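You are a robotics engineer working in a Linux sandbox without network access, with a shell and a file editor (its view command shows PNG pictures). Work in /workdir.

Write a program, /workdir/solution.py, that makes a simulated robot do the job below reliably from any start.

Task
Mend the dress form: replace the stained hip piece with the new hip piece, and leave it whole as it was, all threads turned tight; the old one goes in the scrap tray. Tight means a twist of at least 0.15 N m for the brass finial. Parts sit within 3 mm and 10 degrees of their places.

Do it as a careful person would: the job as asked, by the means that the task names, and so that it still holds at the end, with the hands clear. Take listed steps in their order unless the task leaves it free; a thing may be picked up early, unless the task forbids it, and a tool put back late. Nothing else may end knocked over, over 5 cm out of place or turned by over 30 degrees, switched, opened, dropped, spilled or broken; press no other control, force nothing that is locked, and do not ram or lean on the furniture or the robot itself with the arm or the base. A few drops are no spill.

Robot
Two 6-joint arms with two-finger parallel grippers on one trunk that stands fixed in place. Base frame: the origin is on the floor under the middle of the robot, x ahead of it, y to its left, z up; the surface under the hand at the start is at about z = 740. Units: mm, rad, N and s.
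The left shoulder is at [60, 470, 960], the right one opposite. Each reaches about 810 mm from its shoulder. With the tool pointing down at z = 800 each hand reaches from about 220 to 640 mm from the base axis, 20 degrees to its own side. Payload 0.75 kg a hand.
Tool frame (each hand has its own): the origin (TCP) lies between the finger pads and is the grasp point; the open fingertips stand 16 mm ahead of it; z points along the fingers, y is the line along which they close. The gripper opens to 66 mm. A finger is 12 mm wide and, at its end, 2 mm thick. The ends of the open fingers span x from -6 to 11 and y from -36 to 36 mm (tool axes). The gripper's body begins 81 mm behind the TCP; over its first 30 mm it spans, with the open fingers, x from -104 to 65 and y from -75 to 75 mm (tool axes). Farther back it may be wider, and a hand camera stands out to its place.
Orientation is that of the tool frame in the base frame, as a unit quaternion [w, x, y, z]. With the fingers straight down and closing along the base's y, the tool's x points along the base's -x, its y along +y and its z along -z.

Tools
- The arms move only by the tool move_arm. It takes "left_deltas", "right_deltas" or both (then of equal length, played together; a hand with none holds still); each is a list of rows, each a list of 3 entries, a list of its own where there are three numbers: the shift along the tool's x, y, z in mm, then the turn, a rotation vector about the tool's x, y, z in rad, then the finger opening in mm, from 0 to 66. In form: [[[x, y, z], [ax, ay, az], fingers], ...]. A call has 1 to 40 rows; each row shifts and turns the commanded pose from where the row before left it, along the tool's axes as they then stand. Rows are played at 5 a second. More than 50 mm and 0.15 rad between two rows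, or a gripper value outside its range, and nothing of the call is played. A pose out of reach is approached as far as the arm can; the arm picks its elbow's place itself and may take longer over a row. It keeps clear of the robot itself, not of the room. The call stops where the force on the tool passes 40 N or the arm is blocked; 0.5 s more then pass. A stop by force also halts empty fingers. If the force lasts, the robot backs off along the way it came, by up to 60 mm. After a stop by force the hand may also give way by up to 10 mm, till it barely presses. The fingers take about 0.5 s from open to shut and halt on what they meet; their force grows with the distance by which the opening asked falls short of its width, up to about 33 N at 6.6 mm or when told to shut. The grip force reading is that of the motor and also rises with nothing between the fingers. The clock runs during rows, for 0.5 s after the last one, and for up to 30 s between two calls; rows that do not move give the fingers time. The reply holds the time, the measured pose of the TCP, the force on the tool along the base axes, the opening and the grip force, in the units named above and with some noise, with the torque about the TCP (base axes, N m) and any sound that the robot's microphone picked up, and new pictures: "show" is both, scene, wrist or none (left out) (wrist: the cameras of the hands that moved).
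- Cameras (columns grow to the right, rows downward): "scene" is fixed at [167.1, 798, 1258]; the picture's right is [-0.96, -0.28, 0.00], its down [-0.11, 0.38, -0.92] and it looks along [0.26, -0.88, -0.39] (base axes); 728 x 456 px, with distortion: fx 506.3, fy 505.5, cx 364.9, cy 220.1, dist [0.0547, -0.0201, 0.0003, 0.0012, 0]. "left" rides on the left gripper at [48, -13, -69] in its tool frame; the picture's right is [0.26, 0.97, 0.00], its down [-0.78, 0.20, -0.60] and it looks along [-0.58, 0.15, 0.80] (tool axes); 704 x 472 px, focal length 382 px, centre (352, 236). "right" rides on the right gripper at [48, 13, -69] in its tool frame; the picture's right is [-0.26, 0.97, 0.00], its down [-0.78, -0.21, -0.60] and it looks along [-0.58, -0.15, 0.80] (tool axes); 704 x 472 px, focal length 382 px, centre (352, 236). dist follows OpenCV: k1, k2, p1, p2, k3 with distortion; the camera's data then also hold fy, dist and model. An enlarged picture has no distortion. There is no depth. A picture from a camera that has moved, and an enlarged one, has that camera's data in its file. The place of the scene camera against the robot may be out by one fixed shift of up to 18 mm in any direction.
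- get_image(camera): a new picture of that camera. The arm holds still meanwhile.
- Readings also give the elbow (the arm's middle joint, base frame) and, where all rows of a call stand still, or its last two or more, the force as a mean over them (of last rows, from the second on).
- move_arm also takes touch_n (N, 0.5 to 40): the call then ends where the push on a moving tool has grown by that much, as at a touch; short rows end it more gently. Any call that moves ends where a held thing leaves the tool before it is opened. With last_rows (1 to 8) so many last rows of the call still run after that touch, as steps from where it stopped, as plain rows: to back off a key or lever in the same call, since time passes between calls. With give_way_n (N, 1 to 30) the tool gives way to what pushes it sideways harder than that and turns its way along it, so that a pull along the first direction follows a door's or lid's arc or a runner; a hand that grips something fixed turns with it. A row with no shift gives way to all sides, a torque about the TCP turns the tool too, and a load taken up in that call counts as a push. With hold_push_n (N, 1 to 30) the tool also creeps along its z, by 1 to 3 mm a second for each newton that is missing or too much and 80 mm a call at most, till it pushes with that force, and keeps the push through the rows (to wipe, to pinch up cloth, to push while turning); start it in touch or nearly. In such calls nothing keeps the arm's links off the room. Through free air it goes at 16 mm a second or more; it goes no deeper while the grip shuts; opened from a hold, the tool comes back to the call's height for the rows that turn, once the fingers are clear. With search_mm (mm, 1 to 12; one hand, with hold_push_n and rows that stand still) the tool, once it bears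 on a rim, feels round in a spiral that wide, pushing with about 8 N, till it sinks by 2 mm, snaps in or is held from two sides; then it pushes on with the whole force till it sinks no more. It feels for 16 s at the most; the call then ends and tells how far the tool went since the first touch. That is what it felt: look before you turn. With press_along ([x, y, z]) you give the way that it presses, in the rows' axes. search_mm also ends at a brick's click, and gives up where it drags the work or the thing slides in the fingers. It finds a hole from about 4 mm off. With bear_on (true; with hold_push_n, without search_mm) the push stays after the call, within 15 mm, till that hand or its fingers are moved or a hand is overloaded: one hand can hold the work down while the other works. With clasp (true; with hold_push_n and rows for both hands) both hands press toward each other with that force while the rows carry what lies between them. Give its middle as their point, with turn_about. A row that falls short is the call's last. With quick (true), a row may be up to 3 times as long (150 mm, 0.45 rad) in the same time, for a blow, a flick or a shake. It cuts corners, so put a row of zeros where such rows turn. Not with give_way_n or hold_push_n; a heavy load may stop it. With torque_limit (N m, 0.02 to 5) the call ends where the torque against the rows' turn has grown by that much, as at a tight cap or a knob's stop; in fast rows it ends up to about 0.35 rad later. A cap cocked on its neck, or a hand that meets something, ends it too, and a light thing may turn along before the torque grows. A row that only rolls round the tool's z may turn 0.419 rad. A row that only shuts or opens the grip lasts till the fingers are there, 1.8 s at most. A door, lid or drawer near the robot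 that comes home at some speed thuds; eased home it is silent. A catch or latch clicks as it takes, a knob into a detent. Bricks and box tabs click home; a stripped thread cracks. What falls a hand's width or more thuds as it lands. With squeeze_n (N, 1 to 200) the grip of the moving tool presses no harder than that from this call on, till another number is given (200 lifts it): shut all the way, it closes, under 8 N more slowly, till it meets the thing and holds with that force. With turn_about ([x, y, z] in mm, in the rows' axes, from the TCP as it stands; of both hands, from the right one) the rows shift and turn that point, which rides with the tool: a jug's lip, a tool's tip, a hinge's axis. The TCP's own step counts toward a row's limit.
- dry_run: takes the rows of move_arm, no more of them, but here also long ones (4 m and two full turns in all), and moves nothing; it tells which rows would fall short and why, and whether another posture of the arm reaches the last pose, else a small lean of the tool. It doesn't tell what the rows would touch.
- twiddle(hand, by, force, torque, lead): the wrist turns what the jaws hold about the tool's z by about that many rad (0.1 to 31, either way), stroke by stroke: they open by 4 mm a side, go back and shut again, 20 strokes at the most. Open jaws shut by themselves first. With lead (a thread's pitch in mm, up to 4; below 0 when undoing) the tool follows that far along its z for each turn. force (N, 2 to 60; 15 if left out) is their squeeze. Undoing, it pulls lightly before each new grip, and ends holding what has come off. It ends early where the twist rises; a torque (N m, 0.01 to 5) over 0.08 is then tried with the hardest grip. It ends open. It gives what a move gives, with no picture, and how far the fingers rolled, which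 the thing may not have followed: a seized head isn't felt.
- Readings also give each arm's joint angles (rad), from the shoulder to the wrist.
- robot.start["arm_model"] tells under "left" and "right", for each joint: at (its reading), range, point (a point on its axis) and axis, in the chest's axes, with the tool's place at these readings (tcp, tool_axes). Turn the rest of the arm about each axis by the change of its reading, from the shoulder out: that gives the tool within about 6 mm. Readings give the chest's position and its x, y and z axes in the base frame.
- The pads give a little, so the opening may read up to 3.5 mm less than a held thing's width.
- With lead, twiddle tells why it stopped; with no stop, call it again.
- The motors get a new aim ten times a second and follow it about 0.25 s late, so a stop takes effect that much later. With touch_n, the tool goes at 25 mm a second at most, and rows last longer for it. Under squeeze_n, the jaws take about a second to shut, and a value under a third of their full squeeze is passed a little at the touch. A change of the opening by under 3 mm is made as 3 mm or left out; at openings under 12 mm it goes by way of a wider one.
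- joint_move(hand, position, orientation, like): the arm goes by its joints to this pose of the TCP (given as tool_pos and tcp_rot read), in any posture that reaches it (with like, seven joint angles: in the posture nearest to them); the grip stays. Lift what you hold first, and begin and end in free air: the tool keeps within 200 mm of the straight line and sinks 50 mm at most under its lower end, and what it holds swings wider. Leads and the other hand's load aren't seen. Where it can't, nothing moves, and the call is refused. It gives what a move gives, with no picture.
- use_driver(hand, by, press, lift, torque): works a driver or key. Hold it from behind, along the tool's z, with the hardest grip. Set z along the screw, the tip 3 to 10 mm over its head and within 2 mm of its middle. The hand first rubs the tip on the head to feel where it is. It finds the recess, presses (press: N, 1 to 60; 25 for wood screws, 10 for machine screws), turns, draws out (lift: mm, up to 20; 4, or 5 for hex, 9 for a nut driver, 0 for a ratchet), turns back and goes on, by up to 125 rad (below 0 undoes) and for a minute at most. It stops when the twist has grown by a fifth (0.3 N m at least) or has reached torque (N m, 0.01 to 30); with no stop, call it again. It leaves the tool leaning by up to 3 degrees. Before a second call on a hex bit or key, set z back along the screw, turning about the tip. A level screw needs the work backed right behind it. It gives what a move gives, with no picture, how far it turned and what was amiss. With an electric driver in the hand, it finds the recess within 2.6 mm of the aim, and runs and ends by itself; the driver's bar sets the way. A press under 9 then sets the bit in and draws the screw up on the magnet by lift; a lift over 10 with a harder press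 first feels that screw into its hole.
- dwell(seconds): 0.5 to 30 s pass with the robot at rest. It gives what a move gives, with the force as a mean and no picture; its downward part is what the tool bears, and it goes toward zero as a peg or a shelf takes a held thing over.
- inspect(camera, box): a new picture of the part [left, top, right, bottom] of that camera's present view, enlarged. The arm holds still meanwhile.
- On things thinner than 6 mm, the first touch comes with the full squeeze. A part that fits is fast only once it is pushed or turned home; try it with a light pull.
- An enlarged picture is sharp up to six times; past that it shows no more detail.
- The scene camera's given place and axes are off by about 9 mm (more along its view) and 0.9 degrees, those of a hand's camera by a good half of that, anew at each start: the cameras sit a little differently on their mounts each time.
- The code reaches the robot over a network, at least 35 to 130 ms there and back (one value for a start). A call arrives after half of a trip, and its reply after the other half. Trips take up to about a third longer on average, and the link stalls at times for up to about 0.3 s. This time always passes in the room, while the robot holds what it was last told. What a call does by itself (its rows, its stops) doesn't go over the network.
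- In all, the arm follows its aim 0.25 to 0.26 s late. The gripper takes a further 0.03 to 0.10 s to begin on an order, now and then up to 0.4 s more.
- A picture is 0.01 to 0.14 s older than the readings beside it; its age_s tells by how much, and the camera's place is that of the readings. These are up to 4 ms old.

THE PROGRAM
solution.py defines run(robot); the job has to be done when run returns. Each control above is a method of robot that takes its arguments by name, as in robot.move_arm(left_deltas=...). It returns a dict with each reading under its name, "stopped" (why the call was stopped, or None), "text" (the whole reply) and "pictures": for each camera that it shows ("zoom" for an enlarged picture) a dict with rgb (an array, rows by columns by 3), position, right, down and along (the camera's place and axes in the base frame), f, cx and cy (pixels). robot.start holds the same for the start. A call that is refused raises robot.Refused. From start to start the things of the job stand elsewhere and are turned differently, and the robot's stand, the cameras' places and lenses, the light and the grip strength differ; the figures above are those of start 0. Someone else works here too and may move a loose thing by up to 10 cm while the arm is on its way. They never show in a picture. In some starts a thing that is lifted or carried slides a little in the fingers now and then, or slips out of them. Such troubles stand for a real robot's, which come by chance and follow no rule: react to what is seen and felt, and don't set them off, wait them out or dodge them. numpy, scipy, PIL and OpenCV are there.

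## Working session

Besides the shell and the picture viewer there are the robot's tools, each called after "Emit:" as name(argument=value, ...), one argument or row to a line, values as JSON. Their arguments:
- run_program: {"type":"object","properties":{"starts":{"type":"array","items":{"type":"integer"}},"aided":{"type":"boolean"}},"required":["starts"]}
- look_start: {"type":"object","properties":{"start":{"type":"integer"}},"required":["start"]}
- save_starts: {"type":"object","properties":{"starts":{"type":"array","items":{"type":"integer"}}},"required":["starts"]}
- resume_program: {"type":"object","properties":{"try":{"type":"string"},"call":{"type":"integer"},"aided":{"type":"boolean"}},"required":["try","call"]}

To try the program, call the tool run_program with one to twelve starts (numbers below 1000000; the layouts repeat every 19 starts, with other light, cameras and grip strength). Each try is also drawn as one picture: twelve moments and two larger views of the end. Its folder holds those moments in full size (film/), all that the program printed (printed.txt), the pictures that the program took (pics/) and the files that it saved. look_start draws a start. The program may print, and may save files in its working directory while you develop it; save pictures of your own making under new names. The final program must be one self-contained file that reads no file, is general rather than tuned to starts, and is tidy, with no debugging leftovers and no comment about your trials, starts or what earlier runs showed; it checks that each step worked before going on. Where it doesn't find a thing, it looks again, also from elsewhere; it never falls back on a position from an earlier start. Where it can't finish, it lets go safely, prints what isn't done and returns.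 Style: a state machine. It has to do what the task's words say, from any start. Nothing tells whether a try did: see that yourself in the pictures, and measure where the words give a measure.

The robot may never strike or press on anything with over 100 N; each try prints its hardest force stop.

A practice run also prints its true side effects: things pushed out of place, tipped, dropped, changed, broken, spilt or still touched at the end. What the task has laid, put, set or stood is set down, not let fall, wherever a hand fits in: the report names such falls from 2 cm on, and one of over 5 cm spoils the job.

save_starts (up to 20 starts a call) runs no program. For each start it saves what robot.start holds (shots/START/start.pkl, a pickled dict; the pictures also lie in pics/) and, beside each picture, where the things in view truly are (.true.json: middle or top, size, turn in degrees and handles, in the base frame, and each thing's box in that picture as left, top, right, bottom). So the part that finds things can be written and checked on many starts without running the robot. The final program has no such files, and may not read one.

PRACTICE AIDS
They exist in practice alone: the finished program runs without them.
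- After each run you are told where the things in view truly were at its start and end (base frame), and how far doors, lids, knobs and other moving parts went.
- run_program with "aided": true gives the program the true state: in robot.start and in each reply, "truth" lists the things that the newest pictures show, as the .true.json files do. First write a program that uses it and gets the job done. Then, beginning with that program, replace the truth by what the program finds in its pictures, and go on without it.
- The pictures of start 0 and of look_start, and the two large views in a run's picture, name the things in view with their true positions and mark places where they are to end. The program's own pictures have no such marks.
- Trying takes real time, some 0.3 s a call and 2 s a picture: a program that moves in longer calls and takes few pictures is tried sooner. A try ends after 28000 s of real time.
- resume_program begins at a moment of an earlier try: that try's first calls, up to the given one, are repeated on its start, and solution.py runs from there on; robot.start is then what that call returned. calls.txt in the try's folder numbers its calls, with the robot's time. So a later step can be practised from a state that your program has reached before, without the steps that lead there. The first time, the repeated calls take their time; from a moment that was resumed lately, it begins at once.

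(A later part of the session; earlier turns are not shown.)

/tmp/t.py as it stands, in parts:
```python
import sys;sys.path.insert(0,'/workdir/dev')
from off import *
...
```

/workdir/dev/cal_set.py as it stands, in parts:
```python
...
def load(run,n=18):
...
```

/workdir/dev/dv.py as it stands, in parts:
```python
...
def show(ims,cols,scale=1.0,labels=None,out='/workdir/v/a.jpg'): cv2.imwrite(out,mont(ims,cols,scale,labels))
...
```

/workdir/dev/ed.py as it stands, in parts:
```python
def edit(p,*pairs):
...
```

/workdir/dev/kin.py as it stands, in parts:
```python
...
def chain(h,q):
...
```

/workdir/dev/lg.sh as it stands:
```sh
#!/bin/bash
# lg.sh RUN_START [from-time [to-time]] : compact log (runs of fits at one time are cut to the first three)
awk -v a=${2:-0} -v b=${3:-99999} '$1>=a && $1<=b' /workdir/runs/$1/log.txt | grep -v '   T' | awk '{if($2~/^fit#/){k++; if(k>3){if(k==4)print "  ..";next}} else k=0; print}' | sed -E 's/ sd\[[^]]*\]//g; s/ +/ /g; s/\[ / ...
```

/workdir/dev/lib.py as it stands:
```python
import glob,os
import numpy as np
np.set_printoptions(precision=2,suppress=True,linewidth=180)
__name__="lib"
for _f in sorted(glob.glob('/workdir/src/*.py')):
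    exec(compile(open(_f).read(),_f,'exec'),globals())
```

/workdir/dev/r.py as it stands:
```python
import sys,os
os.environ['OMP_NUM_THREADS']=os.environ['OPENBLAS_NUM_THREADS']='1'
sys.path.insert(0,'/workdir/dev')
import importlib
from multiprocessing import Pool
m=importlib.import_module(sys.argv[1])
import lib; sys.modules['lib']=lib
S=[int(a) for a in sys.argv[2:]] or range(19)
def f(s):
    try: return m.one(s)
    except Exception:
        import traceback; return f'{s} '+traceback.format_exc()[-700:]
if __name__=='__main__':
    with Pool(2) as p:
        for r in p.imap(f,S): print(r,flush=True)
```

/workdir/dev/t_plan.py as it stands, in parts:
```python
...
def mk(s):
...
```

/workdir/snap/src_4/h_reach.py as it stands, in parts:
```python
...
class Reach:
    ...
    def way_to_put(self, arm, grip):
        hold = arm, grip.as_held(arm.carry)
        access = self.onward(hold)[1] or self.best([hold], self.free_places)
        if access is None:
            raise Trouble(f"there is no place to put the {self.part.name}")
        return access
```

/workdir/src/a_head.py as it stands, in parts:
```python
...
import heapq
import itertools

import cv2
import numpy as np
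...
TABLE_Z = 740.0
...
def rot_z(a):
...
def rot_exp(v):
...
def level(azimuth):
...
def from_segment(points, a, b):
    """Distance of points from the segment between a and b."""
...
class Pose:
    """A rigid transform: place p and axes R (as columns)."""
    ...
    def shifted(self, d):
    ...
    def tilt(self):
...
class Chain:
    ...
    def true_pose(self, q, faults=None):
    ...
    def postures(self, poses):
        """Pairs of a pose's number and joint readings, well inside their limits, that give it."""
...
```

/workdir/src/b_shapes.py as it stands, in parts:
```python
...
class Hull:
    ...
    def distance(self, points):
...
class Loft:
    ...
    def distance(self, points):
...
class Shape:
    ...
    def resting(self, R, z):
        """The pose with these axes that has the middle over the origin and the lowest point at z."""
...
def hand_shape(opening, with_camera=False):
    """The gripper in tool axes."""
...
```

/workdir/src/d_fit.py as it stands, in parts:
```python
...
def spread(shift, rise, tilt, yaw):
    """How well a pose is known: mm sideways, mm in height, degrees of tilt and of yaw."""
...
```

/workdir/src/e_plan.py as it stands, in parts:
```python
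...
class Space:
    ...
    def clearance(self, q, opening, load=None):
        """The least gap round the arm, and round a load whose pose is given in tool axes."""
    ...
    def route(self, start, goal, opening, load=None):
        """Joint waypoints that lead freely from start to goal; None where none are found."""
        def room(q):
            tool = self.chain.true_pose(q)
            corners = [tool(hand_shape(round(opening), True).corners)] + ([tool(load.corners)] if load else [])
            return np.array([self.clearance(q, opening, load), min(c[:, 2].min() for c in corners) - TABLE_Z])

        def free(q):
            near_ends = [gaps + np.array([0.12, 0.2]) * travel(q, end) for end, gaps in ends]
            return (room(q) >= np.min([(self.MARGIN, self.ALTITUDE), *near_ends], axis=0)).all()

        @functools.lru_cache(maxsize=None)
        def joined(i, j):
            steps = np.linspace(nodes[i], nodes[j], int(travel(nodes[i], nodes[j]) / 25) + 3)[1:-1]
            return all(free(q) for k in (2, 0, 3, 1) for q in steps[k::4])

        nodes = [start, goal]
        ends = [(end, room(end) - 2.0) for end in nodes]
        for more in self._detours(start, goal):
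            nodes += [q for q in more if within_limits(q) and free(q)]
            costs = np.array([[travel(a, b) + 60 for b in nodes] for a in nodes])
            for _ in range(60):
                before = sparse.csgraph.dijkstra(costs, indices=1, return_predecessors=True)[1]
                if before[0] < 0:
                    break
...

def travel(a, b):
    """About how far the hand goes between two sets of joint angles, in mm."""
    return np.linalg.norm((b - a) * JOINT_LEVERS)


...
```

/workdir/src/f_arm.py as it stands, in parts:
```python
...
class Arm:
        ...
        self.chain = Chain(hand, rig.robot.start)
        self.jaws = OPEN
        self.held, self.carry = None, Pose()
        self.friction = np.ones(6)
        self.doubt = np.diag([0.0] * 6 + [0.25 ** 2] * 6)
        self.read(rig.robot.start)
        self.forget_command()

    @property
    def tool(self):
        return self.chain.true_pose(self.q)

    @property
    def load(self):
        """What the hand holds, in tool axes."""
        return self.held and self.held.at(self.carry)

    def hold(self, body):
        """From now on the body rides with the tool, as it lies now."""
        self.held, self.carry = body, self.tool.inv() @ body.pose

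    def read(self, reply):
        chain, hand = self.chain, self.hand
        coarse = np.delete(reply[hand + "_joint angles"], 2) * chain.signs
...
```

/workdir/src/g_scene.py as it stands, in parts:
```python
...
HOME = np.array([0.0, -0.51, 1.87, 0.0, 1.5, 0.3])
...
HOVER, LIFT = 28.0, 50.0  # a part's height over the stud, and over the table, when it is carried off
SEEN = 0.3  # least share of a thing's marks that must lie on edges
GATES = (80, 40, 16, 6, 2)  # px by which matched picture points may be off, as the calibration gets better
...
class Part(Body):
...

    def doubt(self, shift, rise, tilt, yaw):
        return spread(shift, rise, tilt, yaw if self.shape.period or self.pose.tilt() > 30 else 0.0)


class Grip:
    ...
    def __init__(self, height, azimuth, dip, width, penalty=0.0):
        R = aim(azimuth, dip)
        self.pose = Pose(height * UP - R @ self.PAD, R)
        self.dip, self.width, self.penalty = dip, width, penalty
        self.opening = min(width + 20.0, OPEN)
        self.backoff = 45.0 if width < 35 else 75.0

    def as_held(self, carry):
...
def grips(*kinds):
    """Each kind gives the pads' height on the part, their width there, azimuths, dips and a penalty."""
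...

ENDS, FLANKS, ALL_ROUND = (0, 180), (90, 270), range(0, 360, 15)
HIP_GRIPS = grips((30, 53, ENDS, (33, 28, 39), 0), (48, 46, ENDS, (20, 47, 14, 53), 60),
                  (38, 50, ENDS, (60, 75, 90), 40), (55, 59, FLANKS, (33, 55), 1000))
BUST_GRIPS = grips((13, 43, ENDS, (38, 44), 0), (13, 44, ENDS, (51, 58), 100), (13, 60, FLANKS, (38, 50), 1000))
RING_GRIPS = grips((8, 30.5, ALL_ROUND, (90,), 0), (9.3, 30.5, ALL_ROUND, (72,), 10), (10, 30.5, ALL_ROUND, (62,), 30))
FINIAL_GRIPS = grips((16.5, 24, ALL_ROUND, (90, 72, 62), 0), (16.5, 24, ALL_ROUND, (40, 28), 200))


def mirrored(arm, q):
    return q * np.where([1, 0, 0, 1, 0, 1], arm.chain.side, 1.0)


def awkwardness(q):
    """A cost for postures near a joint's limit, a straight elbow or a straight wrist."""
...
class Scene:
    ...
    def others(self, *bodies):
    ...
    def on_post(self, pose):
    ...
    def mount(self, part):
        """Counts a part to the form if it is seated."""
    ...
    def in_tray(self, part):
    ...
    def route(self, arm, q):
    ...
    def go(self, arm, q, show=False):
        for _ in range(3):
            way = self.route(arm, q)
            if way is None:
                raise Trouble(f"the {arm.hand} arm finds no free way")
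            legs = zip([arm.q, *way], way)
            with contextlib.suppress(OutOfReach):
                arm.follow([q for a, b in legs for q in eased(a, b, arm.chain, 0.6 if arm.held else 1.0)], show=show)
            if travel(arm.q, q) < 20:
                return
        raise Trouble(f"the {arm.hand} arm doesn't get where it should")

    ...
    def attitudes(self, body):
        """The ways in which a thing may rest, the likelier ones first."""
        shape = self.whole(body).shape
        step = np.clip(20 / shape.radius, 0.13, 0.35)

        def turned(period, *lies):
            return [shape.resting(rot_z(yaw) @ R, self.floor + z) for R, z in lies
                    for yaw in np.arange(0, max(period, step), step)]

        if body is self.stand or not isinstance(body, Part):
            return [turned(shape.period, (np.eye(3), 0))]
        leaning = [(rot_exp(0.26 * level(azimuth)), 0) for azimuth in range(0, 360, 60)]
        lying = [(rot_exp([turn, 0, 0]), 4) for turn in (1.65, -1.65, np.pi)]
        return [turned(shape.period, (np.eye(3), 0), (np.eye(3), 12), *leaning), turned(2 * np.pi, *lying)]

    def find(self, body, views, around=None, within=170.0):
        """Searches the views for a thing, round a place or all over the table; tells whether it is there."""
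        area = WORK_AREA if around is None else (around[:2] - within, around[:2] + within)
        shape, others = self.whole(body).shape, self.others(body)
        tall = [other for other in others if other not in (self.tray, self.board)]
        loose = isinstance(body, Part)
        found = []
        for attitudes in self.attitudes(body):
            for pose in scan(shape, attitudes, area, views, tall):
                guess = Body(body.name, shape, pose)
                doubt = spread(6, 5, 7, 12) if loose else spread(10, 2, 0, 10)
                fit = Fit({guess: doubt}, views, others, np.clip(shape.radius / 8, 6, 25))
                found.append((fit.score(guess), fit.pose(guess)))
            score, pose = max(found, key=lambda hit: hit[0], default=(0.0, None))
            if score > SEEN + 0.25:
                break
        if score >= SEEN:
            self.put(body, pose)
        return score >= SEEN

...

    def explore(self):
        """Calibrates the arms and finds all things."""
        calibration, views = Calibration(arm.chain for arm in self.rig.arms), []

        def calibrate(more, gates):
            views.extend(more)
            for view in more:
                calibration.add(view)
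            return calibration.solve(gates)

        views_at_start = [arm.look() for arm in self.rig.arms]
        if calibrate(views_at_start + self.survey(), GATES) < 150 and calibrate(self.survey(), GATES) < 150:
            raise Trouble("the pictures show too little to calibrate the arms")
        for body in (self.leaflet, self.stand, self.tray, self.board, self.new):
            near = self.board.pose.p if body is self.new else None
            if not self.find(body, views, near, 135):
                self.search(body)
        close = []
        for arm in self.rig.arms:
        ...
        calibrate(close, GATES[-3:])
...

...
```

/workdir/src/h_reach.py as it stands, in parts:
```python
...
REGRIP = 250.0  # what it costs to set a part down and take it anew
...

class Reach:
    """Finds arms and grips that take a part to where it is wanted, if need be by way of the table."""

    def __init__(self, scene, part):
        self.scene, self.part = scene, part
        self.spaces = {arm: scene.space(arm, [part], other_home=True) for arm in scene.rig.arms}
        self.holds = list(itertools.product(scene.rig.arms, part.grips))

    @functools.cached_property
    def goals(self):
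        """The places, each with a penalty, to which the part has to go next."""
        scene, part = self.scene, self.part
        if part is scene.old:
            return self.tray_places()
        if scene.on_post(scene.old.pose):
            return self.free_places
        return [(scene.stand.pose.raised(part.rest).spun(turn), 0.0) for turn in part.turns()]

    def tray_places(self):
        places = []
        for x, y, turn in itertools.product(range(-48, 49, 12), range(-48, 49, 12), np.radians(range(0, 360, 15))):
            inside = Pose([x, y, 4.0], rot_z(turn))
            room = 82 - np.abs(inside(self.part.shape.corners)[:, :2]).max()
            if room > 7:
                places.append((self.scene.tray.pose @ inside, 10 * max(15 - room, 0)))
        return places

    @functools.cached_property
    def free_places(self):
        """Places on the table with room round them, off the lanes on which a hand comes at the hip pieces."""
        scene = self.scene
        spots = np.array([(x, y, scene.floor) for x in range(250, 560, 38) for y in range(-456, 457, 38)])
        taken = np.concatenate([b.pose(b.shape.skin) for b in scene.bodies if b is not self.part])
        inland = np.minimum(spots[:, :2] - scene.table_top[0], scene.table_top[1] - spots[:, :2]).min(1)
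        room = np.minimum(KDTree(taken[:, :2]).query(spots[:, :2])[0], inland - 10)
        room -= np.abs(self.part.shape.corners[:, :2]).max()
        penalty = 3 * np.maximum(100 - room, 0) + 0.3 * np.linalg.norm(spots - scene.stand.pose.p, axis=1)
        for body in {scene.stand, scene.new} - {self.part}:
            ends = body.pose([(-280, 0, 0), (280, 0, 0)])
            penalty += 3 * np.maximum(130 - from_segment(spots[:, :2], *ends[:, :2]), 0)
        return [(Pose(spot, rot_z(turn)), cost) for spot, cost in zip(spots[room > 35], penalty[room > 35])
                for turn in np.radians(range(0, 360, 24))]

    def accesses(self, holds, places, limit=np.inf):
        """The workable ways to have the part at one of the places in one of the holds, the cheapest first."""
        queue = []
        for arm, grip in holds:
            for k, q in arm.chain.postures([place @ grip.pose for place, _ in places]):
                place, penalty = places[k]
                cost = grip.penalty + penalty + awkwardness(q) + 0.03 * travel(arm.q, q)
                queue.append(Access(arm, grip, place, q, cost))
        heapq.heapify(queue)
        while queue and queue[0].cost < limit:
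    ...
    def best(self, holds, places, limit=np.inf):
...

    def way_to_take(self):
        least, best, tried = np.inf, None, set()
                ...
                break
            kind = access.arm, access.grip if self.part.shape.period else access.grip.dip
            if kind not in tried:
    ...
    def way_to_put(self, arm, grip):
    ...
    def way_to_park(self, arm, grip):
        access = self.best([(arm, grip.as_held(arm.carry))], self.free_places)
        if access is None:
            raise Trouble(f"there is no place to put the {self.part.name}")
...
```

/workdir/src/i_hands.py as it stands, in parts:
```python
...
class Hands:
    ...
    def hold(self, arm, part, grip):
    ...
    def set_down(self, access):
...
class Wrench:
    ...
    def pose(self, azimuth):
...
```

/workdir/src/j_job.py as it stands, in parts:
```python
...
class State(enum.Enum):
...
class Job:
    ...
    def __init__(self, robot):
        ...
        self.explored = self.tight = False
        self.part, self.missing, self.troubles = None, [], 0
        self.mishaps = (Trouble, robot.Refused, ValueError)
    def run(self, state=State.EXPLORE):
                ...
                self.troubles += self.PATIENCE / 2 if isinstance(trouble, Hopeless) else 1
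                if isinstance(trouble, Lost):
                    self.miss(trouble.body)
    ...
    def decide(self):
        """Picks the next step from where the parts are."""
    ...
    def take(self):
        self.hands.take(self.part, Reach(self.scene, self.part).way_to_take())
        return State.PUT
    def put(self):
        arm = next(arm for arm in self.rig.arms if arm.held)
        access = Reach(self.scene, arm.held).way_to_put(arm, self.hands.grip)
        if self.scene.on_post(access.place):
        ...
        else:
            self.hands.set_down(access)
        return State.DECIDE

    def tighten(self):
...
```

```bash
cd /workdir && dev/lg.sh 034_start16 574 660 | grep -v ' go ' | cut -c1-130; grep '   T' runs/034_start16/log.txt | grep -o '^ *[0-9.]*\|bust piece [^;]*' | paste - - | sed -n 9,16p
```

```text
 574.6 jaws right 0 {} 0.0
 574.6 !! Trouble('forced drop')
 574.6 == recover call 260 
 576.4 jaws right 45 {} 45.4
 592.4 fit#72 4 bust s0.13 n842 d[1.7 -0.1 -1.4 -3 1.3 9.4]
 592.4 fit#73 4 bust s0.09 n531 d[-3 -1.2 0.6 -0.9 2.3 -0.3]
 592.4 fit#74 4 bust s0.13 n548 d[2.1 7.2 -2.5 4 -2 1.7]
 ..
 604.7 fit#76 2 bust s0.56 n532 d[0 0.1 0 0.3 0.2 0.1]
 604.7 == decide call 271 
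 604.7 == take call 271 stained hip
 604.7 way right dip39 az56 cost333 [500.7 101 789.3] yaw-124 tilt0.0 0s
 609.6 fit#77 1 stand s0.69 n232 d[-0.2 -0.4 0.1 0 0 0.3]
 609.6 settle right [-0.7 0.6 0.8 0.3 -0.2 0.4] -> [-0.7 0.6 0.8 0.3 -0.2 0.4] miss 1.2 n0
 612.7 glide right [497 95 827] rest[1.3 0.3 2.3] F [-0.4, -1.1, 0.2]
 612.7 fit#78 1 stand s0.64 n201 d[0.4 0 0 0 0 -0.1]
 614.0 settle right [1.6 0.4 2.3 0.2 -0.5 0.1] -> [0.2 -1.1 -0.3 -0.4 0.2 0.1] miss 1.2 n1
 615.1 jaws right 0 {'squeeze_n': 28.0} 54.0
 619.6 STOP stopped in row 15 (right hand): the held thing left the tool; the commanded pose is now the measured one
 619.6 !! Trouble('the right arm stopped in row 15 (right hand): the held thing left the tool; the commanded pose is now the measu
 619.6 == recover call 278 
 621.3 jaws right 45 {} 44.9
 634.2 fit#79 1 stained hip s0.65 n194 d[-0.6 0.2 0.1 -0.4 -0.3 -0] | stand s0.68 n98 d[0.1 -0.2 0.4 0 0 0.1]
 634.2 == decide call 284 
 634.2 == take call 284 stained hip
 634.2 way right dip39 az56 cost346 [501 100.5 789.7] yaw-124 tilt0.0 0s
 644.5 fit#80 1 stand s0.70 n237 d[-1 0.4 -0.3 0 0 -0.3]
 644.5 settle right [1.5 -0.1 1.3 0.4 0.2 -0.6] -> [1.5 -0.1 1.3 0.4 0.2 -0.6] miss 2.0 n0
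 647.6 glide right [496 95 827] rest[-1.7 0.1 0.5] F [-1.7, -1.8, -0.2]
 647.6 fit#81 1 stand s0.64 n192 d[0.2 0.2 0 0 0 -0.1]
 650.0 settle right [-1.5 0.4 0.4 -0.1 -0.3 0.1] -> [0.1 -0.3 0.7 0.1 -0.5 -0.4] miss 0.9 n2
 651.1 jaws right 0 {'squeeze_n': 28.0} 54.2
bust piece [501.0, 103.0, 894.0] -124.0 0	 558.0
bust piece [500.0, 103.0, 1029.0] -124.0 0	 574.6
bust piece [633.0, -364.0, 763.0] 141.0 88	 604.7
bust piece [633.0, -364.0, 763.0] 141.0 88	 604.7
bust piece [633.0, -364.0, 763.0] 141.0 88	 619.6
bust piece [633.0, -364.0, 763.0] 141.0 88	 634.2
bust piece [633.0, -364.0, 763.0] 141.0 88	 634.2
bust piece [633.0, -364.0, 763.0] 141.0 88	 661.0
```

```bash
cd /workdir && cp -r src snap/src_7 && cat > /tmp/e5.py <<'EOF'
import sys; sys.path.insert(0,'/workdir/dev')
from ed import edit
edit('src/h_reach.py',
('''class Reach:
    """Finds arms and grips that take a part to where it is wanted, if need be by way of the table."""

    def __init__(self, scene, part):
        self.scene, self.part = scene, part
''','''class Stopovers:
    """Places on the table at which a part is taken anew in one of some holds, each with what the way on costs."""

    def __init__(self, reach, holds, places):
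        self.reach, self.holds, self.least = reach, holds, {}
        self.penalties = {place: REGRIP + penalty / 3 for place, penalty in places}
        for (arm, grip), cost in holds.items():
            for k, q in arm.chain.postures([place @ grip.pose for place, _ in places]):
                place = places[k][0]
                way_on = self.penalties[place] + grip.penalty + awkwardness(q) + cost
                self.least[place] = min(self.least.get(place, np.inf), way_on)

    @functools.lru_cache(maxsize=None)
    def surcharge(self, place):
        """What the way on costs beyond the least, once the things round it are reckoned with."""
        up = self.reach.best(self.holds, [(place, self.penalties[place])])
        return up.cost + self.holds[up.arm, up.grip] - self.least[place] if up else np.inf

    def better(self, hold, cost, way):
        """The cheapest way by a stopover with its cost, if it beats the given one."""
        for down in itertools.islice(self.reach.accesses([hold], list(self.least.items()), cost), 200):
            if down.cost >= cost:
                break
            if down.cost + self.surcharge(down.place) < cost:
                cost, way = down.cost + self.surcharge(down.place), down
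        return cost, way


class Reach:
    """Finds arms and grips that take a part to where it is wanted, if need be by way of the table.

    With a whim, the costs are shaken up by that much, so that what has failed isn't chosen again and again.
    """

    def __init__(self, scene, part, whim=0.0):
        self.scene, self.part, self.whim = scene, part, whim
'''),
(("    def tray_places(self):","    def accesses(self"),
'''    def tray_places(self):
        shape, places = self.part.shape, []
        for R, x, y, turn in itertools.product([np.eye(3), *LYING], *[range(-48, 49, 12)] * 2, range(0, 360, 15)):
            inside = shape.resting(rot_z(np.radians(turn)) @ R, 4.0).shifted([x, y, 0.0])
            room = 82 - np.abs(inside(shape.corners)[:, :2]).max()
            if room > 7:
                places.append((self.scene.tray.pose @ inside, 10 * max(15 - room, 0) + 6 * REGRIP * (inside.tilt() > 1)))
        return places

    def spots(self, radius):
        """Points on the table with room round them, off the lanes on which a hand comes at the hip pieces."""
        scene = self.scene
        spots = np.array([(x, y, scene.floor) for x in range(250, 560, 38) for y in range(-456, 457, 38)])
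        taken = np.concatenate([b.pose(b.shape.skin) for b in scene.bodies if b is not self.part])
        inland = np.minimum(spots[:, :2] - scene.table_top[0], scene.table_top[1] - spots[:, :2]).min(1)
        room = np.minimum(KDTree(taken[:, :2]).query(spots[:, :2])[0], inland - 10) - radius
        penalty = 3 * np.maximum(100 - room, 0) + 0.3 * np.linalg.norm(spots - scene.stand.pose.p, axis=1)
        for body in {scene.stand, scene.new} - {self.part}:
            ends = body.pose([(-280, 0, 0), (280, 0, 0)])
            penalty += 3 * np.maximum(130 - from_segment(spots[:, :2], *ends[:, :2]), 0)
        return list(zip(spots[room > 35], penalty[room > 35]))

    @functools.cached_property
    def free_places(self):
        return [(Pose(spot, rot_z(turn)), cost) for spot, cost in self.spots(np.abs(self.part.shape.corners[:, :2]).max())
                for turn in np.radians(range(0, 360, 24))]

    @functools.cached_property
    def lying_places(self):
        shape = self.part.shape
        lies = [shape.resting(rot_z(turn) @ R, 0.0) for R in LYING for turn in np.radians(range(0, 360, 30))]
        return [(lie.shifted(spot), cost) for spot, cost in self.spots(shape.radius)[::2] for lie in lies]

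'''),
("awkwardness(q) + 0.03 * travel(arm.q, q)\n","awkwardness(q) + 0.03 * travel(arm.q, q) + self.whim * random.random()\n"),
(("    @functools.cached_property\n    def last_holds","    def way_to_take"),
'''    @functools.cached_property
    def standing(self):
        """Stopovers for a few of the holds in which the part gets to a goal."""
        found = {}
        for access in itertools.islice(self.accesses(self.holds, self.goals[::len(self.goals) // 150 + 1]), 60):
            found.setdefault((access.arm, access.grip), access.cost)
        return Stopovers(self, dict(itertools.islice(found.items(), 10)), self.free_places)

    @functools.cached_property
    def lying(self):
        """Stopovers at which a part that has fallen over can be stood up."""
        return Stopovers(self, {hold: 6 * REGRIP for hold in self.holds if hold[1].stands_up}, self.lying_places)

    def onward(self, hold, limit=np.inf):
        """The cost and the way to a goal, or to a place from which another hold gets the part on."""
        way = self.best([hold], self.goals, limit)
        cost = way.cost if way else limit
        if cost > 3 * REGRIP and self.goals is not self.free_places:
            cost, way = self.standing.better(hold, cost, way)
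        if cost > 16 * REGRIP and hold[1].dip < 25:
            cost, way = self.lying.better(hold, cost, way)
        return cost, way

'''),
("kind = access.arm, access.grip if self.part.shape.period else access.grip.dip","kind = access.arm, access.grip.dip if self.part.spins else access.grip"),
('''        access = self.best([(arm, grip.as_held(arm.carry))], self.free_places)
''','''        hold = arm, grip.as_held(arm.carry)
        access = self.best([hold], self.free_places) or self.best([hold], self.lying_places)
'''))
edit('src/g_scene.py',
("SEEN = 0.3 ","LYING = (rot_exp([1.65, 0, 0]), rot_exp([-1.65, 0, 0]))  # a part on its back or its front\nSEEN = 0.3 "),
('''    def doubt(self, shift, rise, tilt, yaw):
        return spread(shift, rise, tilt, yaw if self.shape.period or self.pose.tilt() > 30 else 0.0)
''','''    @property
    def spins(self):
        """Whether it is round and upright, so that its turn doesn't show."""
        return not self.shape.period and self.pose.tilt() < 30

    def doubt(self, shift, rise, tilt, yaw):
        return spread(shift, rise, tilt, 0.0 if self.spins else yaw)
'''),
("        self.opening = min(width","        self.stands_up = azimuth in FLANKS and 25 < dip < 56\n        self.opening = min(width"),
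(("ENDS, FLANKS, ALL_ROUND =","\n\ndef mirrored"),
'''ENDS, FLANKS, ALL_ROUND = (0, 180), (90, 270), range(0, 360, 15)
ASLANT, FALLEN = (68, 112, 248, 292), (33, 50, 15, -5, -25, -45)  # azimuths and dips for parts that lie
HIP_GRIPS = grips((30, 53, ENDS, (33, 28, 39), 0), (48, 46, ENDS, (20, 47, 14, 53), 60), (38, 50, ENDS, (60, 75, 90), 40),
                  (56, 60, FLANKS, FALLEN, 1000), (56, 58, ASLANT, FALLEN, 1200))
BUST_GRIPS = grips((13, 43, ENDS, (38, 44), 0), (13, 44, ENDS, (51, 58), 100),
                   (13, 61, FLANKS, FALLEN, 1000), (13, 60, ASLANT, FALLEN, 1200))
RING_GRIPS = grips((8, 30.5, ALL_ROUND, (90,), 0), (9.3, 30.5, ALL_ROUND, (72,), 10), (10, 30.5, ALL_ROUND, (62,), 30))
FINIAL_GRIPS = grips((16.5, 24, ALL_ROUND, (90, 72, 62), 0), (16.5, 24, FLANKS, FALLEN, 400), (16.5, 24, ASLANT, FALLEN, 500))
'''),
(("        leaning = [(rot_exp(0.26","    def find(self"),
'''        def leaning(*angles):
            return [(rot_exp(angle * level(azimuth)), 0) for angle in angles for azimuth in range(0, 360, 90)]

        upright = turned(shape.period, (np.eye(3), 0), (np.eye(3), 12), *leaning(0.26))
        lying = turned(shape.period or 2 * np.pi, *[(R, z) for R in LYING for z in (0, 10)])
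        return [upright] if body is self.ring else [upright, lying, turned(shape.period, *leaning(0.65, 1.1, np.pi))]

'''))
edit('src/e_plan.py',
(('''        """Joint waypoints that lead freely''','''        nodes = [start, goal]'''),
'''        """Joint waypoints that lead freely from start to goal, if need be narrowly; None where none are found."""
        return self._route(start, goal, opening, load, 1.0) or self._route(start, goal, opening, load, 0.4)

    def _route(self, start, goal, opening, load, care):
        def room(q):
            tool = self.chain.true_pose(q)
            corners = [tool(hand_shape(round(opening), True).corners)] + ([tool(load.corners)] if load else [])
            return np.array([self.clearance(q, opening, load), min(c[:, 2].min() for c in corners) - TABLE_Z])

        def free(q):
            near_ends = [gaps + care ** 2 * np.array([0.12, 0.2]) * travel(q, end) for end, gaps in ends]
            return (room(q) >= np.min([(care * self.MARGIN, self.ALTITUDE), *near_ends], axis=0)).all()

        @functools.lru_cache(maxsize=None)
        def joined(i, j):
            steps = np.linspace(nodes[i], nodes[j], int(travel(nodes[i], nodes[j]) / 25 / care) + 3)[1:-1]
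            return all(free(q) for k in (2, 0, 3, 1) for q in steps[k::4])

'''),
(("        for _ in range(3):\n            yield [start","\n\ndef travel"),
'''        for _ in range(3):
            yield [start + share * (goal - start) + dice.normal([0, -0.7, -0.25, 0, 0, 0], 0.85) * scatter
                   for share, scatter in [(0, 0.2), (1, 0.2)] * 4 + [(dice.random(), 0.42) for _ in range(16)]]
'''))
edit('src/a_head.py',("import itertools\n","import itertools\nimport random\n"))
edit('src/j_job.py',
("self.part, self.missing, self.troubles = None, [], 0","self.part, self.missing = None, []\n        self.troubles = self.setbacks = 0"),
("                if isinstance(trouble, Lost):","                self.setbacks += 1\n                if isinstance(trouble, Lost):"),
("    def explore(self):",'''    def reach(self, part):
        """Plans for a part; after setbacks in a row, other ways than the best are tried."""
        return Reach(self.scene, part, whim=120 * max(self.setbacks - 1, 0))

    def explore(self):'''),
("Reach(self.scene, self.part).way_to_take()","self.reach(self.part).way_to_take()"),
("Reach(self.scene, arm.held).way_to_put","self.reach(arm.held).way_to_put"),
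("            self.hands.set_down(access)\n","            self.hands.set_down(access)\n        self.setbacks = 0\n"))
EOF
python3 /tmp/e5.py; head -20 src/a_head.py; cd dev; python3 /tmp/t.py | grep -v leaflet; python3 r.py t_plan
```

```text
"""Mends the dress form: swaps the stained hip piece for the new one.

The arms first calibrate themselves from their own pictures. Parts are then
found by fitting their shapes to those pictures, and a state machine takes the
form apart and builds it up again, checking every step.

Units: mm, rad, N, s; angles named azimuth, dip and roll are in degrees.
"""
import contextlib
import copy
import enum
import functools
import heapq
import itertools
import random

import cv2
import numpy as np
from scipy import ndimage, sparse
from scipy.spatial import ConvexHull, KDTree
stained hip piece [-0.47  0.35  2.74  0.44 -0.91 -0.02] other [-0.   -0.51  1.87  0.    1.5  -0.3 ] jaws 66.0 66.0
now [-0.47  0.35  2.74  0.44 -0.91 -0.02] [322. 272. 804.] [np.float64(18.2), np.float64(18.2)] True True 1.0
backed [-0.17  0.55  2.01  1.5  -1.11 -0.61] [466. 227. 868.] [np.float64(38.9), np.float64(38.9)] True True 0.2
q [-0.34  0.67  1.87  1.36 -1.02 -0.61] [479. 158. 842.] [np.float64(7.7), np.float64(7.7)] True True 0.4
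bust piece [-0.26  0.44  2.01  1.66 -0.85 -0.85] other [ 0.   -0.51  1.87  0.    1.5  -0.3 ] jaws 63.0 63.0
now [-0.26  0.44  2.01  1.66 -0.85 -0.85] [464. 218. 865.] [np.float64(28.0), np.float64(28.0)] True True 0.0
backed [-0.48  0.3   2.74  0.43 -0.84 -0.03] [321. 274. 807.] [np.float64(18.3), np.float64(18.3)] True True 1.8
q [-0.58  0.55  2.51  0.32 -0.86 -0.01] [361. 230. 761.] [np.float64(4.0), np.float64(5.5)] False True 4.5
0 [ 168 -592  932  628] turn l dip80 160 |fin l72 31>133 [440 418] |nec l72 29>247 [288 -76] |bus r44 35>213 [ 554 -228] |sta r28 141>29 T |new l47 216>92 P |bus r44 37>22 P |nec l72 57>18 P 4s |fin l72 26>26 P TIGHTEN 12s
1 [ 166 -697  934  526] turn r dip90 210 |fin r72 27>110 [440   0] |nec r90 18>149 [ 516 -456] |bus r38 17>239 [ 478 -190] |sta r33 19>11 T |new l47 92>357 P |bus r38 33>10 P |nec r90 29>14 P |fin r72 35>20 P TIGHTEN 5s
2 [ 196 -649  970  578] turn l dip72 160 |fin r72 33>153 [ 402 -418] |nec l72 31>178 [516 418] |bus r38 29>231 [ 554 -456] |sta r33 88>18 T |new l33 22>16 P |bus r38 26>14 P |nec l72 47>26 P 11s |fin r72 25>30 P TIGHTEN 17s
3 [ 195 -638  968  587] turn r dip80 160 |fin r72 31>136 [ 554 -418] |nec l62 67>143 [516  76] |bus l44 38>235 [326 418] |sta r33 99>16 T |new l33 23>55 P |bus l44 38>35 P |nec l62 75>51 P |fin r72 27>23 P TIGHTEN 10s
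4 [ 203 -647  977  579] turn l dip90 210 |fin l72 32>83 [554 152] |nec r72 37>99 [516 -76] |bus r38 22>222 [ 516 -190] |sta r33 23>17 T |new l33 18>11 P |bus r38 28>10 P |nec r72 60>19 P |fin l72 32>17 P TIGHTEN 5s
5 [ 194 -547  969  680] turn l dip72 140 |fin l72 33>155 [440 190] |nec r72 32>182 [ 554 -418] |bus r38 181>273 [ 402 -418] |sta r33 97>11 T |new l33 18>436 [288 114] |new r33 31>81 P |bus r38 23>178 P |nec r72 48>25 P 10s |fin l72 28>21 P TIGHTEN 19s
6 [ 208 -641  979  583] turn l dip90 210 |fin l90 20>73 [478 114] |nec r72 35>95 [440 -38] |bus l38 19>240 [554 190] |sta r33 47>14 T |new l33 19>11 P |bus l38 25>11 P |nec r72 54>17 P |fin l90 28>9 P TIGHTEN 5s
7 [ 201 -745  966  476] turn r dip90 200 |fin r90 22>155 [ 516 -190] |nec r90 22>181 [288   0] |bus l38 70>226 [554 342] |sta r33 40>15 T |new l90 74>503 [402 380] |new l33 19>91 P |bus l38 24>59 P |nec r90 38>6 P |fin r90 22>7 P TIGHTEN 9s
8 [ 248 -648  933  575] turn l dip72 140 |fin l72 33>144 [364 -38] |nec l72 30>230 [326  38] |bus l38 19>299 [364 152] |sta r33 82>16 T |new l33 21>10 P |bus l38 27>15 P |nec l72 53>18 P 9s |fin l72 35>16 P TIGHTEN 14s
9 [ 169 -488  937  735] turn l dip80 160 |fin l72 30>97 [554 266] |nec l72 29>212 [326  38] |bus l58 128>492 [554 418] |sta l20 259>73 T |new l53 107>501 P |bus l58 130>120 P |nec l72 53>17 P |fin l72 29>17 P TIGHTEN 8s
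10 [ 193 -537  962  686] turn l dip80 180 |fin l72 31>70 [326  38] |nec l72 28>161 [326 -76] |bus l38 18>298 [554 456] |sta l33 20>537 [440 -38] |sta r39 46>24 T |new l33 35>16 P |bus l38 23>11 P |nec l72 65>18 P 5s |fin l72 32>17 P TIGHTEN 12s
11 [ 195 -544  965  680] turn l dip72 160 |fin r72 46>154 [ 554 -380] |nec r72 36>189 [ 326 -418] |bus l38 24>317 [288 114] |sta r20 235>74 T |new l33 23>62 P |bus l38 25>8 P |nec r72 47>37 P |fin r72 27>35 P TIGHTEN 8s
12 [ 167 -489  929  730] turn l dip90 200 |fin l90 15>118 [554 380] |nec l72 23>153 [440   0] |bus r38 27>179 [ 516 -304] |sta r33 39>18 T |new l33 24>11 P |bus r38 28>15 P |nec l72 60>24 P |fin l90 19>14 P TIGHTEN 4s
13 [ 184 -600  960  627] turn l dip90 200 |fin l90 21>67 [478 114] |nec l90 21>114 [516 266] |bus r44 37>217 [ 288 -114] |sta r33 81>20 T |new l47 189>184 P |bus r44 35>20 P |nec l90 32>9 P |fin l90 26>8 P TIGHTEN 7s
14 [ 203 -641  967  580] turn l dip72 120 |fin l72 33>94 [326 114] |nec l72 32>170 [326   0] |bus r44 34>163 [ 554 -380] |sta r28 159>31 T |new l33 19>27 P |bus r44 35>24 P |nec l72 54>19 P 11s |fin l72 29>23 P TIGHTEN 15s
15 [ 241 -539 1020  690] turn l dip90 210 |fin l72 29>75 [364   0] |nec l90 22>198 [326 114] |bus l38 18>310 [364 228] |sta l20 80>269 T |new l33 19>16 P |bus l38 27>12 P |nec l90 33>11 P |fin l72 33>16 P TIGHTEN 6s
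16 [ 199 -645  964  576] turn l dip72 120 |fin l72 32>73 [326  76] |nec l72 31>214 [364 152] |bus r44 175>188 [ 554 -418] |sta r39 349>35 T |new l75 72>813 [288 -38] |new r39 42>337 P |bus r44 34>163 P |nec l72 50>23 P 11s |fin l72 30>21 P TIGHTEN 16s
17 [ 248 -706  923  523] turn r dip72 120 |fin r72 33>102 [ 554 -190] |nec r72 31>224 [326   0] |bus l38 24>296 [440 418] |sta r33 21>13 T |new l33 43>30 P |bus l38 24>15 P |nec r72 54>16 P |fin r72 31>17 P TIGHTEN 5s
18 [ 254 -690  911  530] turn r dip72 120 |fin r72 33>108 [ 554 -380] |nec r72 32>157 [ 364 -152] |bus l44 93>232 [554  76] |sta l39 339>482 [364 -38] |sta r39 42>33 T |new l39 41>327 P |bus l44 61>73 P |nec r72 50>23 P 7s |fin r72 27>22 P TIGHTEN 15s
```

```bash
cd /workdir && sed -i 's/for angle in angles for azimuth in range(0, 360, 90)\]/for angle in angles for azimuth in range(0, 360, 60)]/; s/turned(shape.period, \*leaning(0.65, 1.1, np.pi))/turned(shape.period, *leaning(0.65, 1.1), (rot_y(np.pi), 0))/' src/g_scene.py && cd dev && cat > t_lie.py <<'EOF'
"plans for parts that lie at random places"
from t_plan import *
def advance(J,until):
    sc=J.scene;o=''
    for k in range(12):
        if J.decide() is not State.TAKE or until(J): return o
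        part=J.part;a=Reach(sc,part).way_to_take();sc.stack.pop(part,None)
        a.arm.q=mirrored(a.arm,HOME)
        if sc.route(a.arm,a.backed) is None: o+='NOROUTE'
        a.arm.q=a.q;a.arm.hold(part);a.arm.q=a.lifted
        b=Reach(sc,part).way_to_put(a.arm,a.grip);a.arm.held=None;part.pose=b.place;a.arm.q=mirrored(a.arm,HOME)
        if sc.on_post(b.place): sc.mount(part)
        o+=f" {a.arm.hand[0]}{a.grip.dip}>{'P' if sc.on_post(b.place) else 'T' if sc.in_tray(part) else 'S'}{'l'*(part.pose.tilt()>30)}"
    return o+' LOOP'
def one(s):
    J=mk(s);sc=J.scene;sc.stack.pop(sc.finial);rng=np.random.default_rng(s);out=[]
    for part in (sc.old,sc.new,sc.bust,sc.finial):
        advance(J,lambda J:J.part is part and (part is sc.old or not sc.on_post(sc.old.pose)))
        keep=({b:b.pose for b in sc.bodies},dict(sc.stack))
        for k in range(2):
            sc.stack.pop(part,None)
            while 1:
                p=np.r_[sc.stand.pose.p[:2]+rng.normal(0,[100,200]),0]
                part.pose=part.shape.resting(rot_z(rng.random()*6.28)@LYING[rng.integers(2)],sc.floor).shifted(p)
                if sc.table_top[0][0]+40<p[0]<700 and abs(p[1])<480 and min(b.distance(part.corners).min() for b in sc.others(part))>3: break
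            t=time.time()
            try: o=advance(J,lambda J:J.part is not part)
            except Trouble as e: o=' FAIL'
            near=min((b.distance(part.corners).min(),b.name) for b in sc.others(part))
            out.append(f'{part.name[:3]}{np.int32(p[:2])}{o}'+(f' ({near[1][:5]} {near[0]:.0f})' if 'FAIL' in o else '')+(f' {time.time()-t:.0f}s' if time.time()-t>10 else ''))
            for b in sc.bodies: b.pose=keep[0][b]
            sc.stack=dict(keep[1])
    return f'{s} '+' | '.join(out)
EOF
time python3 r.py t_lie 0 1 2 3 4 5 6 7 8 9 10 11
```

```text
0 e "/workdir/dev/r.py", line 10, in f
    try: return m.one(s)
                ~~~~~^^^
  File "/workdir/dev/t_lie.py", line 18, in one
    advance(J,lambda J:J.part is part and (part is sc.old or not sc.on_post(sc.old.pose)))
    ~~~~~~~^^^^^^^^^^^^^^^^^^^^^^^^^^^^^^^^^^^^^^^^^^^^^^^^^^^^^^^^^^^^^^^^^^^^^^^^^^^^^^^
  File "/workdir/dev/t_lie.py", line 13, in advance
    o+=f" {a.arm.hand[0]}{a.grip.dip}>{'P' if sc.on_post(b.place) else 'T' if sc.in_tray(part) else 'S'}{'l'*(part.pose.tilt()>30)}"
                                                                                                         ~~~^^~~~~~~~~~~~~~~~~~~~~
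TypeError: can't multiply sequence by non-int of type 'numpy.bool'

1 e "/workdir/dev/r.py", line 10, in f
    try: return m.one(s)
                ~~~~~^^^
  File "/workdir/dev/t_lie.py", line 18, in one
    advance(J,lambda J:J.part is part and (part is sc.old or not sc.on_post(sc.old.pose)))
    ~~~~~~~^^^^^^^^^^^^^^^^^^^^^^^^^^^^^^^^^^^^^^^^^^^^^^^^^^^^^^^^^^^^^^^^^^^^^^^^^^^^^^^
  File "/workdir/dev/t_lie.py", line 13, in advance
    o+=f" {a.arm.hand[0]}{a.grip.dip}>{'P' if sc.on_post(b.place) else 'T' if sc.in_tray(part) else 'S'}{'l'*(part.pose.tilt()>30)}"
                                                                                                         ~~~^^~~~~~~~~~~~~~~~~~~~~
TypeError: can't multiply sequence by non-int of type 'numpy.bool'

2 e "/workdir/dev/r.py", line 10, in f
    try: return m.one(s)
                ~~~~~^^^
  File "/workdir/dev/t_lie.py", line 18, in one
    advance(J,lambda J:J.part is part and (part is sc.old or not sc.on_post(sc.old.pose)))
    ~~~~~~~^^^^^^^^^^^^^^^^^^^^^^^^^^^^^^^^^^^^^^^^^^^^^^^^^^^^^^^^^^^^^^^^^^^^^^^^^^^^^^^
  File "/workdir/dev/t_lie.py", line 13, in advance
    o+=f" {a.arm.hand[0]}{a.grip.dip}>{'P' if sc.on_post(b.place) else 'T' if sc.in_tray(part) else 'S'}{'l'*(part.pose.tilt()>30)}"
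                                                                                                         ~~~^^~~~~~~~~~~~~~~~~~~~~
TypeError: can't multiply sequence by non-int of type 'numpy.bool'

3 e "/workdir/dev/r.py", line 10, in f
    try: return m.one(s)
                ~~~~~^^^
  File "/workdir/dev/t_lie.py", line 18, in one
    advance(J,lambda J:J.part is part and (part is sc.old or not sc.on_post(sc.old.pose)))
    ~~~~~~~^^^^^^^^^^^^^^^^^^^^^^^^^^^^^^^^^^^^^^^^^^^^^^^^^^^^^^^^^^^^^^^^^^^^^^^^^^^^^^^
  File "/workdir/dev/t_lie.py", line 13, in advance
    o+=f" {a.arm.hand[0]}{a.grip.dip}>{'P' if sc.on_post(b.place) else 'T' if sc.in_tray(part) else 'S'}{'l'*(part.pose.tilt()>30)}"
                                                                                                         ~~~^^~~~~~~~~~~~~~~~~~~~~
TypeError: can't multiply sequence by non-int of type 'numpy.bool'

4 e "/workdir/dev/r.py", line 10, in f
    try: return m.one(s)
                ~~~~~^^^
  File "/workdir/dev/t_lie.py", line 18, in one
    advance(J,lambda J:J.part is part and (part is sc.old or not sc.on_post(sc.old.pose)))
    ~~~~~~~^^^^^^^^^^^^^^^^^^^^^^^^^^^^^^^^^^^^^^^^^^^^^^^^^^^^^^^^^^^^^^^^^^^^^^^^^^^^^^^
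  File "/workdir/dev/t_lie.py", line 13, in advance
    o+=f" {a.arm.hand[0]}{a.grip.dip}>{'P' if sc.on_post(b.place) else 'T' if sc.in_tray(part) else 'S'}{'l'*(part.pose.tilt()>30)}"
                                                                                                         ~~~^^~~~~~~~~~~~~~~~~~~~~
TypeError: can't multiply sequence by non-int of type 'numpy.bool'

5 e "/workdir/dev/r.py", line 10, in f
    try: return m.one(s)
                ~~~~~^^^
  File "/workdir/dev/t_lie.py", line 18, in one
    advance(J,lambda J:J.part is part and (part is sc.old or not sc.on_post(sc.old.pose)))
    ~~~~~~~^^^^^^^^^^^^^^^^^^^^^^^^^^^^^^^^^^^^^^^^^^^^^^^^^^^^^^^^^^^^^^^^^^^^^^^^^^^^^^^
  File "/workdir/dev/t_lie.py", line 13, in advance
    o+=f" {a.arm.hand[0]}{a.grip.dip}>{'P' if sc.on_post(b.place) else 'T' if sc.in_tray(part) else 'S'}{'l'*(part.pose.tilt()>30)}"
                                                                                                         ~~~^^~~~~~~~~~~~~~~~~~~~~
TypeError: can't multiply sequence by non-int of type 'numpy.bool'

6 e "/workdir/dev/r.py", line 10, in f
    try: return m.one(s)
                ~~~~~^^^
  File "/workdir/dev/t_lie.py", line 18, in one
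    advance(J,lambda J:J.part is part and (part is sc.old or not sc.on_post(sc.old.pose)))
    ~~~~~~~^^^^^^^^^^^^^^^^^^^^^^^^^^^^^^^^^^^^^^^^^^^^^^^^^^^^^^^^^^^^^^^^^^^^^^^^^^^^^^^
  File "/workdir/dev/t_lie.py", line 13, in advance
    o+=f" {a.arm.hand[0]}{a.grip.dip}>{'P' if sc.on_post(b.place) else 'T' if sc.in_tray(part) else 'S'}{'l'*(part.pose.tilt()>30)}"
                                                                                                         ~~~^^~~~~~~~~~~~~~~~~~~~~
TypeError: can't multiply sequence by non-int of type 'numpy.bool'

7 e "/workdir/dev/r.py", line 10, in f
    try: return m.one(s)
                ~~~~~^^^
  File "/workdir/dev/t_lie.py", line 18, in one
    advance(J,lambda J:J.part is part and (part is sc.old or not sc.on_post(sc.old.pose)))
    ~~~~~~~^^^^^^^^^^^^^^^^^^^^^^^^^^^^^^^^^^^^^^^^^^^^^^^^^^^^^^^^^^^^^^^^^^^^^^^^^^^^^^^
  File "/workdir/dev/t_lie.py", line 13, in advance
    o+=f" {a.arm.hand[0]}{a.grip.dip}>{'P' if sc.on_post(b.place) else 'T' if sc.in_tray(part) else 'S'}{'l'*(part.pose.tilt()>30)}"
                                                                                                         ~~~^^~~~~~~~~~~~~~~~~~~~~
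TypeError: can't multiply sequence by non-int of type 'numpy.bool'

8 e "/workdir/dev/r.py", line 10, in f
    try: return m.one(s)
                ~~~~~^^^
  File "/workdir/dev/t_lie.py", line 18, in one
    advance(J,lambda J:J.part is part and (part is sc.old or not sc.on_post(sc.old.pose)))
    ~~~~~~~^^^^^^^^^^^^^^^^^^^^^^^^^^^^^^^^^^^^^^^^^^^^^^^^^^^^^^^^^^^^^^^^^^^^^^^^^^^^^^^
  File "/workdir/dev/t_lie.py", line 13, in advance
    o+=f" {a.arm.hand[0]}{a.grip.dip}>{'P' if sc.on_post(b.place) else 'T' if sc.in_tray(part) else 'S'}{'l'*(part.pose.tilt()>30)}"
                                                                                                         ~~~^^~~~~~~~~~~~~~~~~~~~~
TypeError: can't multiply sequence by non-int of type 'numpy.bool'

9 e "/workdir/dev/r.py", line 10, in f
    try: return m.one(s)
                ~~~~~^^^
  File "/workdir/dev/t_lie.py", line 18, in one
    advance(J,lambda J:J.part is part and (part is sc.old or not sc.on_post(sc.old.pose)))
    ~~~~~~~^^^^^^^^^^^^^^^^^^^^^^^^^^^^^^^^^^^^^^^^^^^^^^^^^^^^^^^^^^^^^^^^^^^^^^^^^^^^^^^
  File "/workdir/dev/t_lie.py", line 13, in advance
    o+=f" {a.arm.hand[0]}{a.grip.dip}>{'P' if sc.on_post(b.place) else 'T' if sc.in_tray(part) else 'S'}{'l'*(part.pose.tilt()>30)}"
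                                                                                                         ~~~^^~~~~~~~~~~~~~~~~~~~~
TypeError: can't multiply sequence by non-int of type 'numpy.bool'

10 e "/workdir/dev/r.py", line 10, in f
    try: return m.one(s)
                ~~~~~^^^
  File "/workdir/dev/t_lie.py", line 18, in one
    advance(J,lambda J:J.part is part and (part is sc.old or not sc.on_post(sc.old.pose)))
    ~~~~~~~^^^^^^^^^^^^^^^^^^^^^^^^^^^^^^^^^^^^^^^^^^^^^^^^^^^^^^^^^^^^^^^^^^^^^^^^^^^^^^^
  File "/workdir/dev/t_lie.py", line 13, in advance
    o+=f" {a.arm.hand[0]}{a.grip.dip}>{'P' if sc.on_post(b.place) else 'T' if sc.in_tray(part) else 'S'}{'l'*(part.pose.tilt()>30)}"
                                                                                                         ~~~^^~~~~~~~~~~~~~~~~~~~~
TypeError: can't multiply sequence by non-int of type 'numpy.bool'

11 e "/workdir/dev/r.py", line 10, in f
    try: return m.one(s)
                ~~~~~^^^
  File "/workdir/dev/t_lie.py", line 18, in one
    advance(J,lambda J:J.part is part and (part is sc.old or not sc.on_post(sc.old.pose)))
    ~~~~~~~^^^^^^^^^^^^^^^^^^^^^^^^^^^^^^^^^^^^^^^^^^^^^^^^^^^^^^^^^^^^^^^^^^^^^^^^^^^^^^^
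  File "/workdir/dev/t_lie.py", line 13, in advance
    o+=f" {a.arm.hand[0]}{a.grip.dip}>{'P' if sc.on_post(b.place) else 'T' if sc.in_tray(part) else 'S'}{'l'*(part.pose.tilt()>30)}"
                                                                                                         ~~~^^~~~~~~~~~~~~~~~~~~~~
TypeError: can't multiply sequence by non-int of type 'numpy.bool'

real	0m3.267s
user	0m5.862s
sys	0m0.092s
```

```bash
cd /workdir/dev && sed -i "s/'l'\*(part.pose.tilt()>30)/'l'*int(part.pose.tilt()>30)/" t_lie.py && sed -i "s/traceback.format_exc()\[-700:\]/' \/ '.join(traceback.format_exc().splitlines()[-4::1])[-330:]/" r.py && time timeout 560 python3 r.py t_lie 0 1 2 3 4 5 6 7 8 9 10 11
```

```text
0 sta[340 -60] r15>T | sta[506 294] l33>S r33>T | new[474 -62] r-25>Sl l33>P | new[449 194] l33>P | bus[500 -44] r33>S r44>P | bus[ 614 -165] r33>S r44>P | fin[610 478] l33>P | fin[ 530 -171] r33>P
1 sta[342  58] l15>S r75>T | sta[398 -16] l15>S r75>T | new[259  13] r33>P | new[397 -41] l15>S r39>P | bus[257  69] l33>P | bus[ 430 -165] r15>Sl r33>P | fin[333  73] l33>P | fin[ 327 -432] r-5>P
2 sta[546 229] l-5>Sl l33>T | sta[444  57] l33>T | new[445 412] l33>P | new[474 145] l-5>P | bus[ 290 -214] r15>P | bus[488  18] l33>S l38>P | fin[431 -38] FAIL (stand 5) | fin[278 354] l-5>P
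3 sta[ 322 -136] r-25>Tl | sta[523 -97] r-45>Tl | new[582  51] l-25>Sl l33>S l28>P | new[437  76] l33>S l28>P | bus[ 498 -146] r15>P | bus[331  93] l15>P | fin[503  92] l33>P | fin[ 565 -350] r-5>P
4 sta[536 101] FAIL (finia 5) | sta[ 346 -138] r-5>Tl | new[311 114] l15>P | new[358 187] l33>P | bus[308 -83] r15>P | bus[247 312] l33>S l38>P | fin[ 410 -161] r15>P | fin[ 301 -214] r33>P
5 sta[508  29] l15>T | sta[316 157] r15>T | new[ 271 -183] r-45>Sl l15>P | new[332 -89] r15>P | bus[296 -26] l15>P | bus[284 242] l-5>Sl l33>S r58>P | fin[ 399 -389] r-5>P | fin[369 200] l15>P
6 sta[397 427] l33>S r33>T | sta[421 431] l33>S r39>T | new[ 430 -109] r15>S r33>P | new[ 327 -100] r15>S r33>P | bus[331 421] l33>P | bus[394  24] l-5>Sl l33>P | fin[301 186] l-5>P | fin[312 -36] r15>P
7 sta[403  60] l33>S r39>T | sta[ 512 -240] r15>T | new[251  92] r33>P | new[413  36] l-25>Sl l33>P | bus[495 150] l-5>Sl l33>S l38>P | bus[326  50] l33>S l38>P | fin[ 373 -152] r-25>P | fin[ 363 -139] FAIL (stand 6)
8 sta[ 303 -185] r-5>Tl | sta[393  21] r-25>Tl | new[295 392] l15>P | new[632 393] l-45>Sl r33>P | bus[ 325 -185] r33>S r38>P | bus[ 461 -144] r15>P | fin[482 -66] r-25>P | fin[443 434] l33>P
9 sta[549 153] l-5>Tl | sta[366 130] l15>T | new[355 210] l33>P | new[450 289] l33>P | bus[ 560 -213] r-5>P | bus[ 621 -279] r15>P | fin[548  96] FAIL (stand 13) | fin[380 147] l15>P
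10 sta[364 -30] r-5>Tl | sta[393  46] r-45>Tl | new[ 377 -111] l33>P | new[363 -37] r15>P | bus[408 -32] r-5>Sl r33>S l44>P | bus[499 -18] r15>Sl r33>S l44>P | fin[369  91] l-5>P | fin[266  55] r33>P
11 sta[368 -80] r15>T | sta[392 174] l15>T | new[388 161] l33>P | new[382 162] l33>P | bus[246 103] l15>P | bus[316 -68] r-5>P | fin[248  32] r33>P | fin[323 101] l33>P
real	2m25.056s
user	4m43.720s
sys	0m0.196s
```

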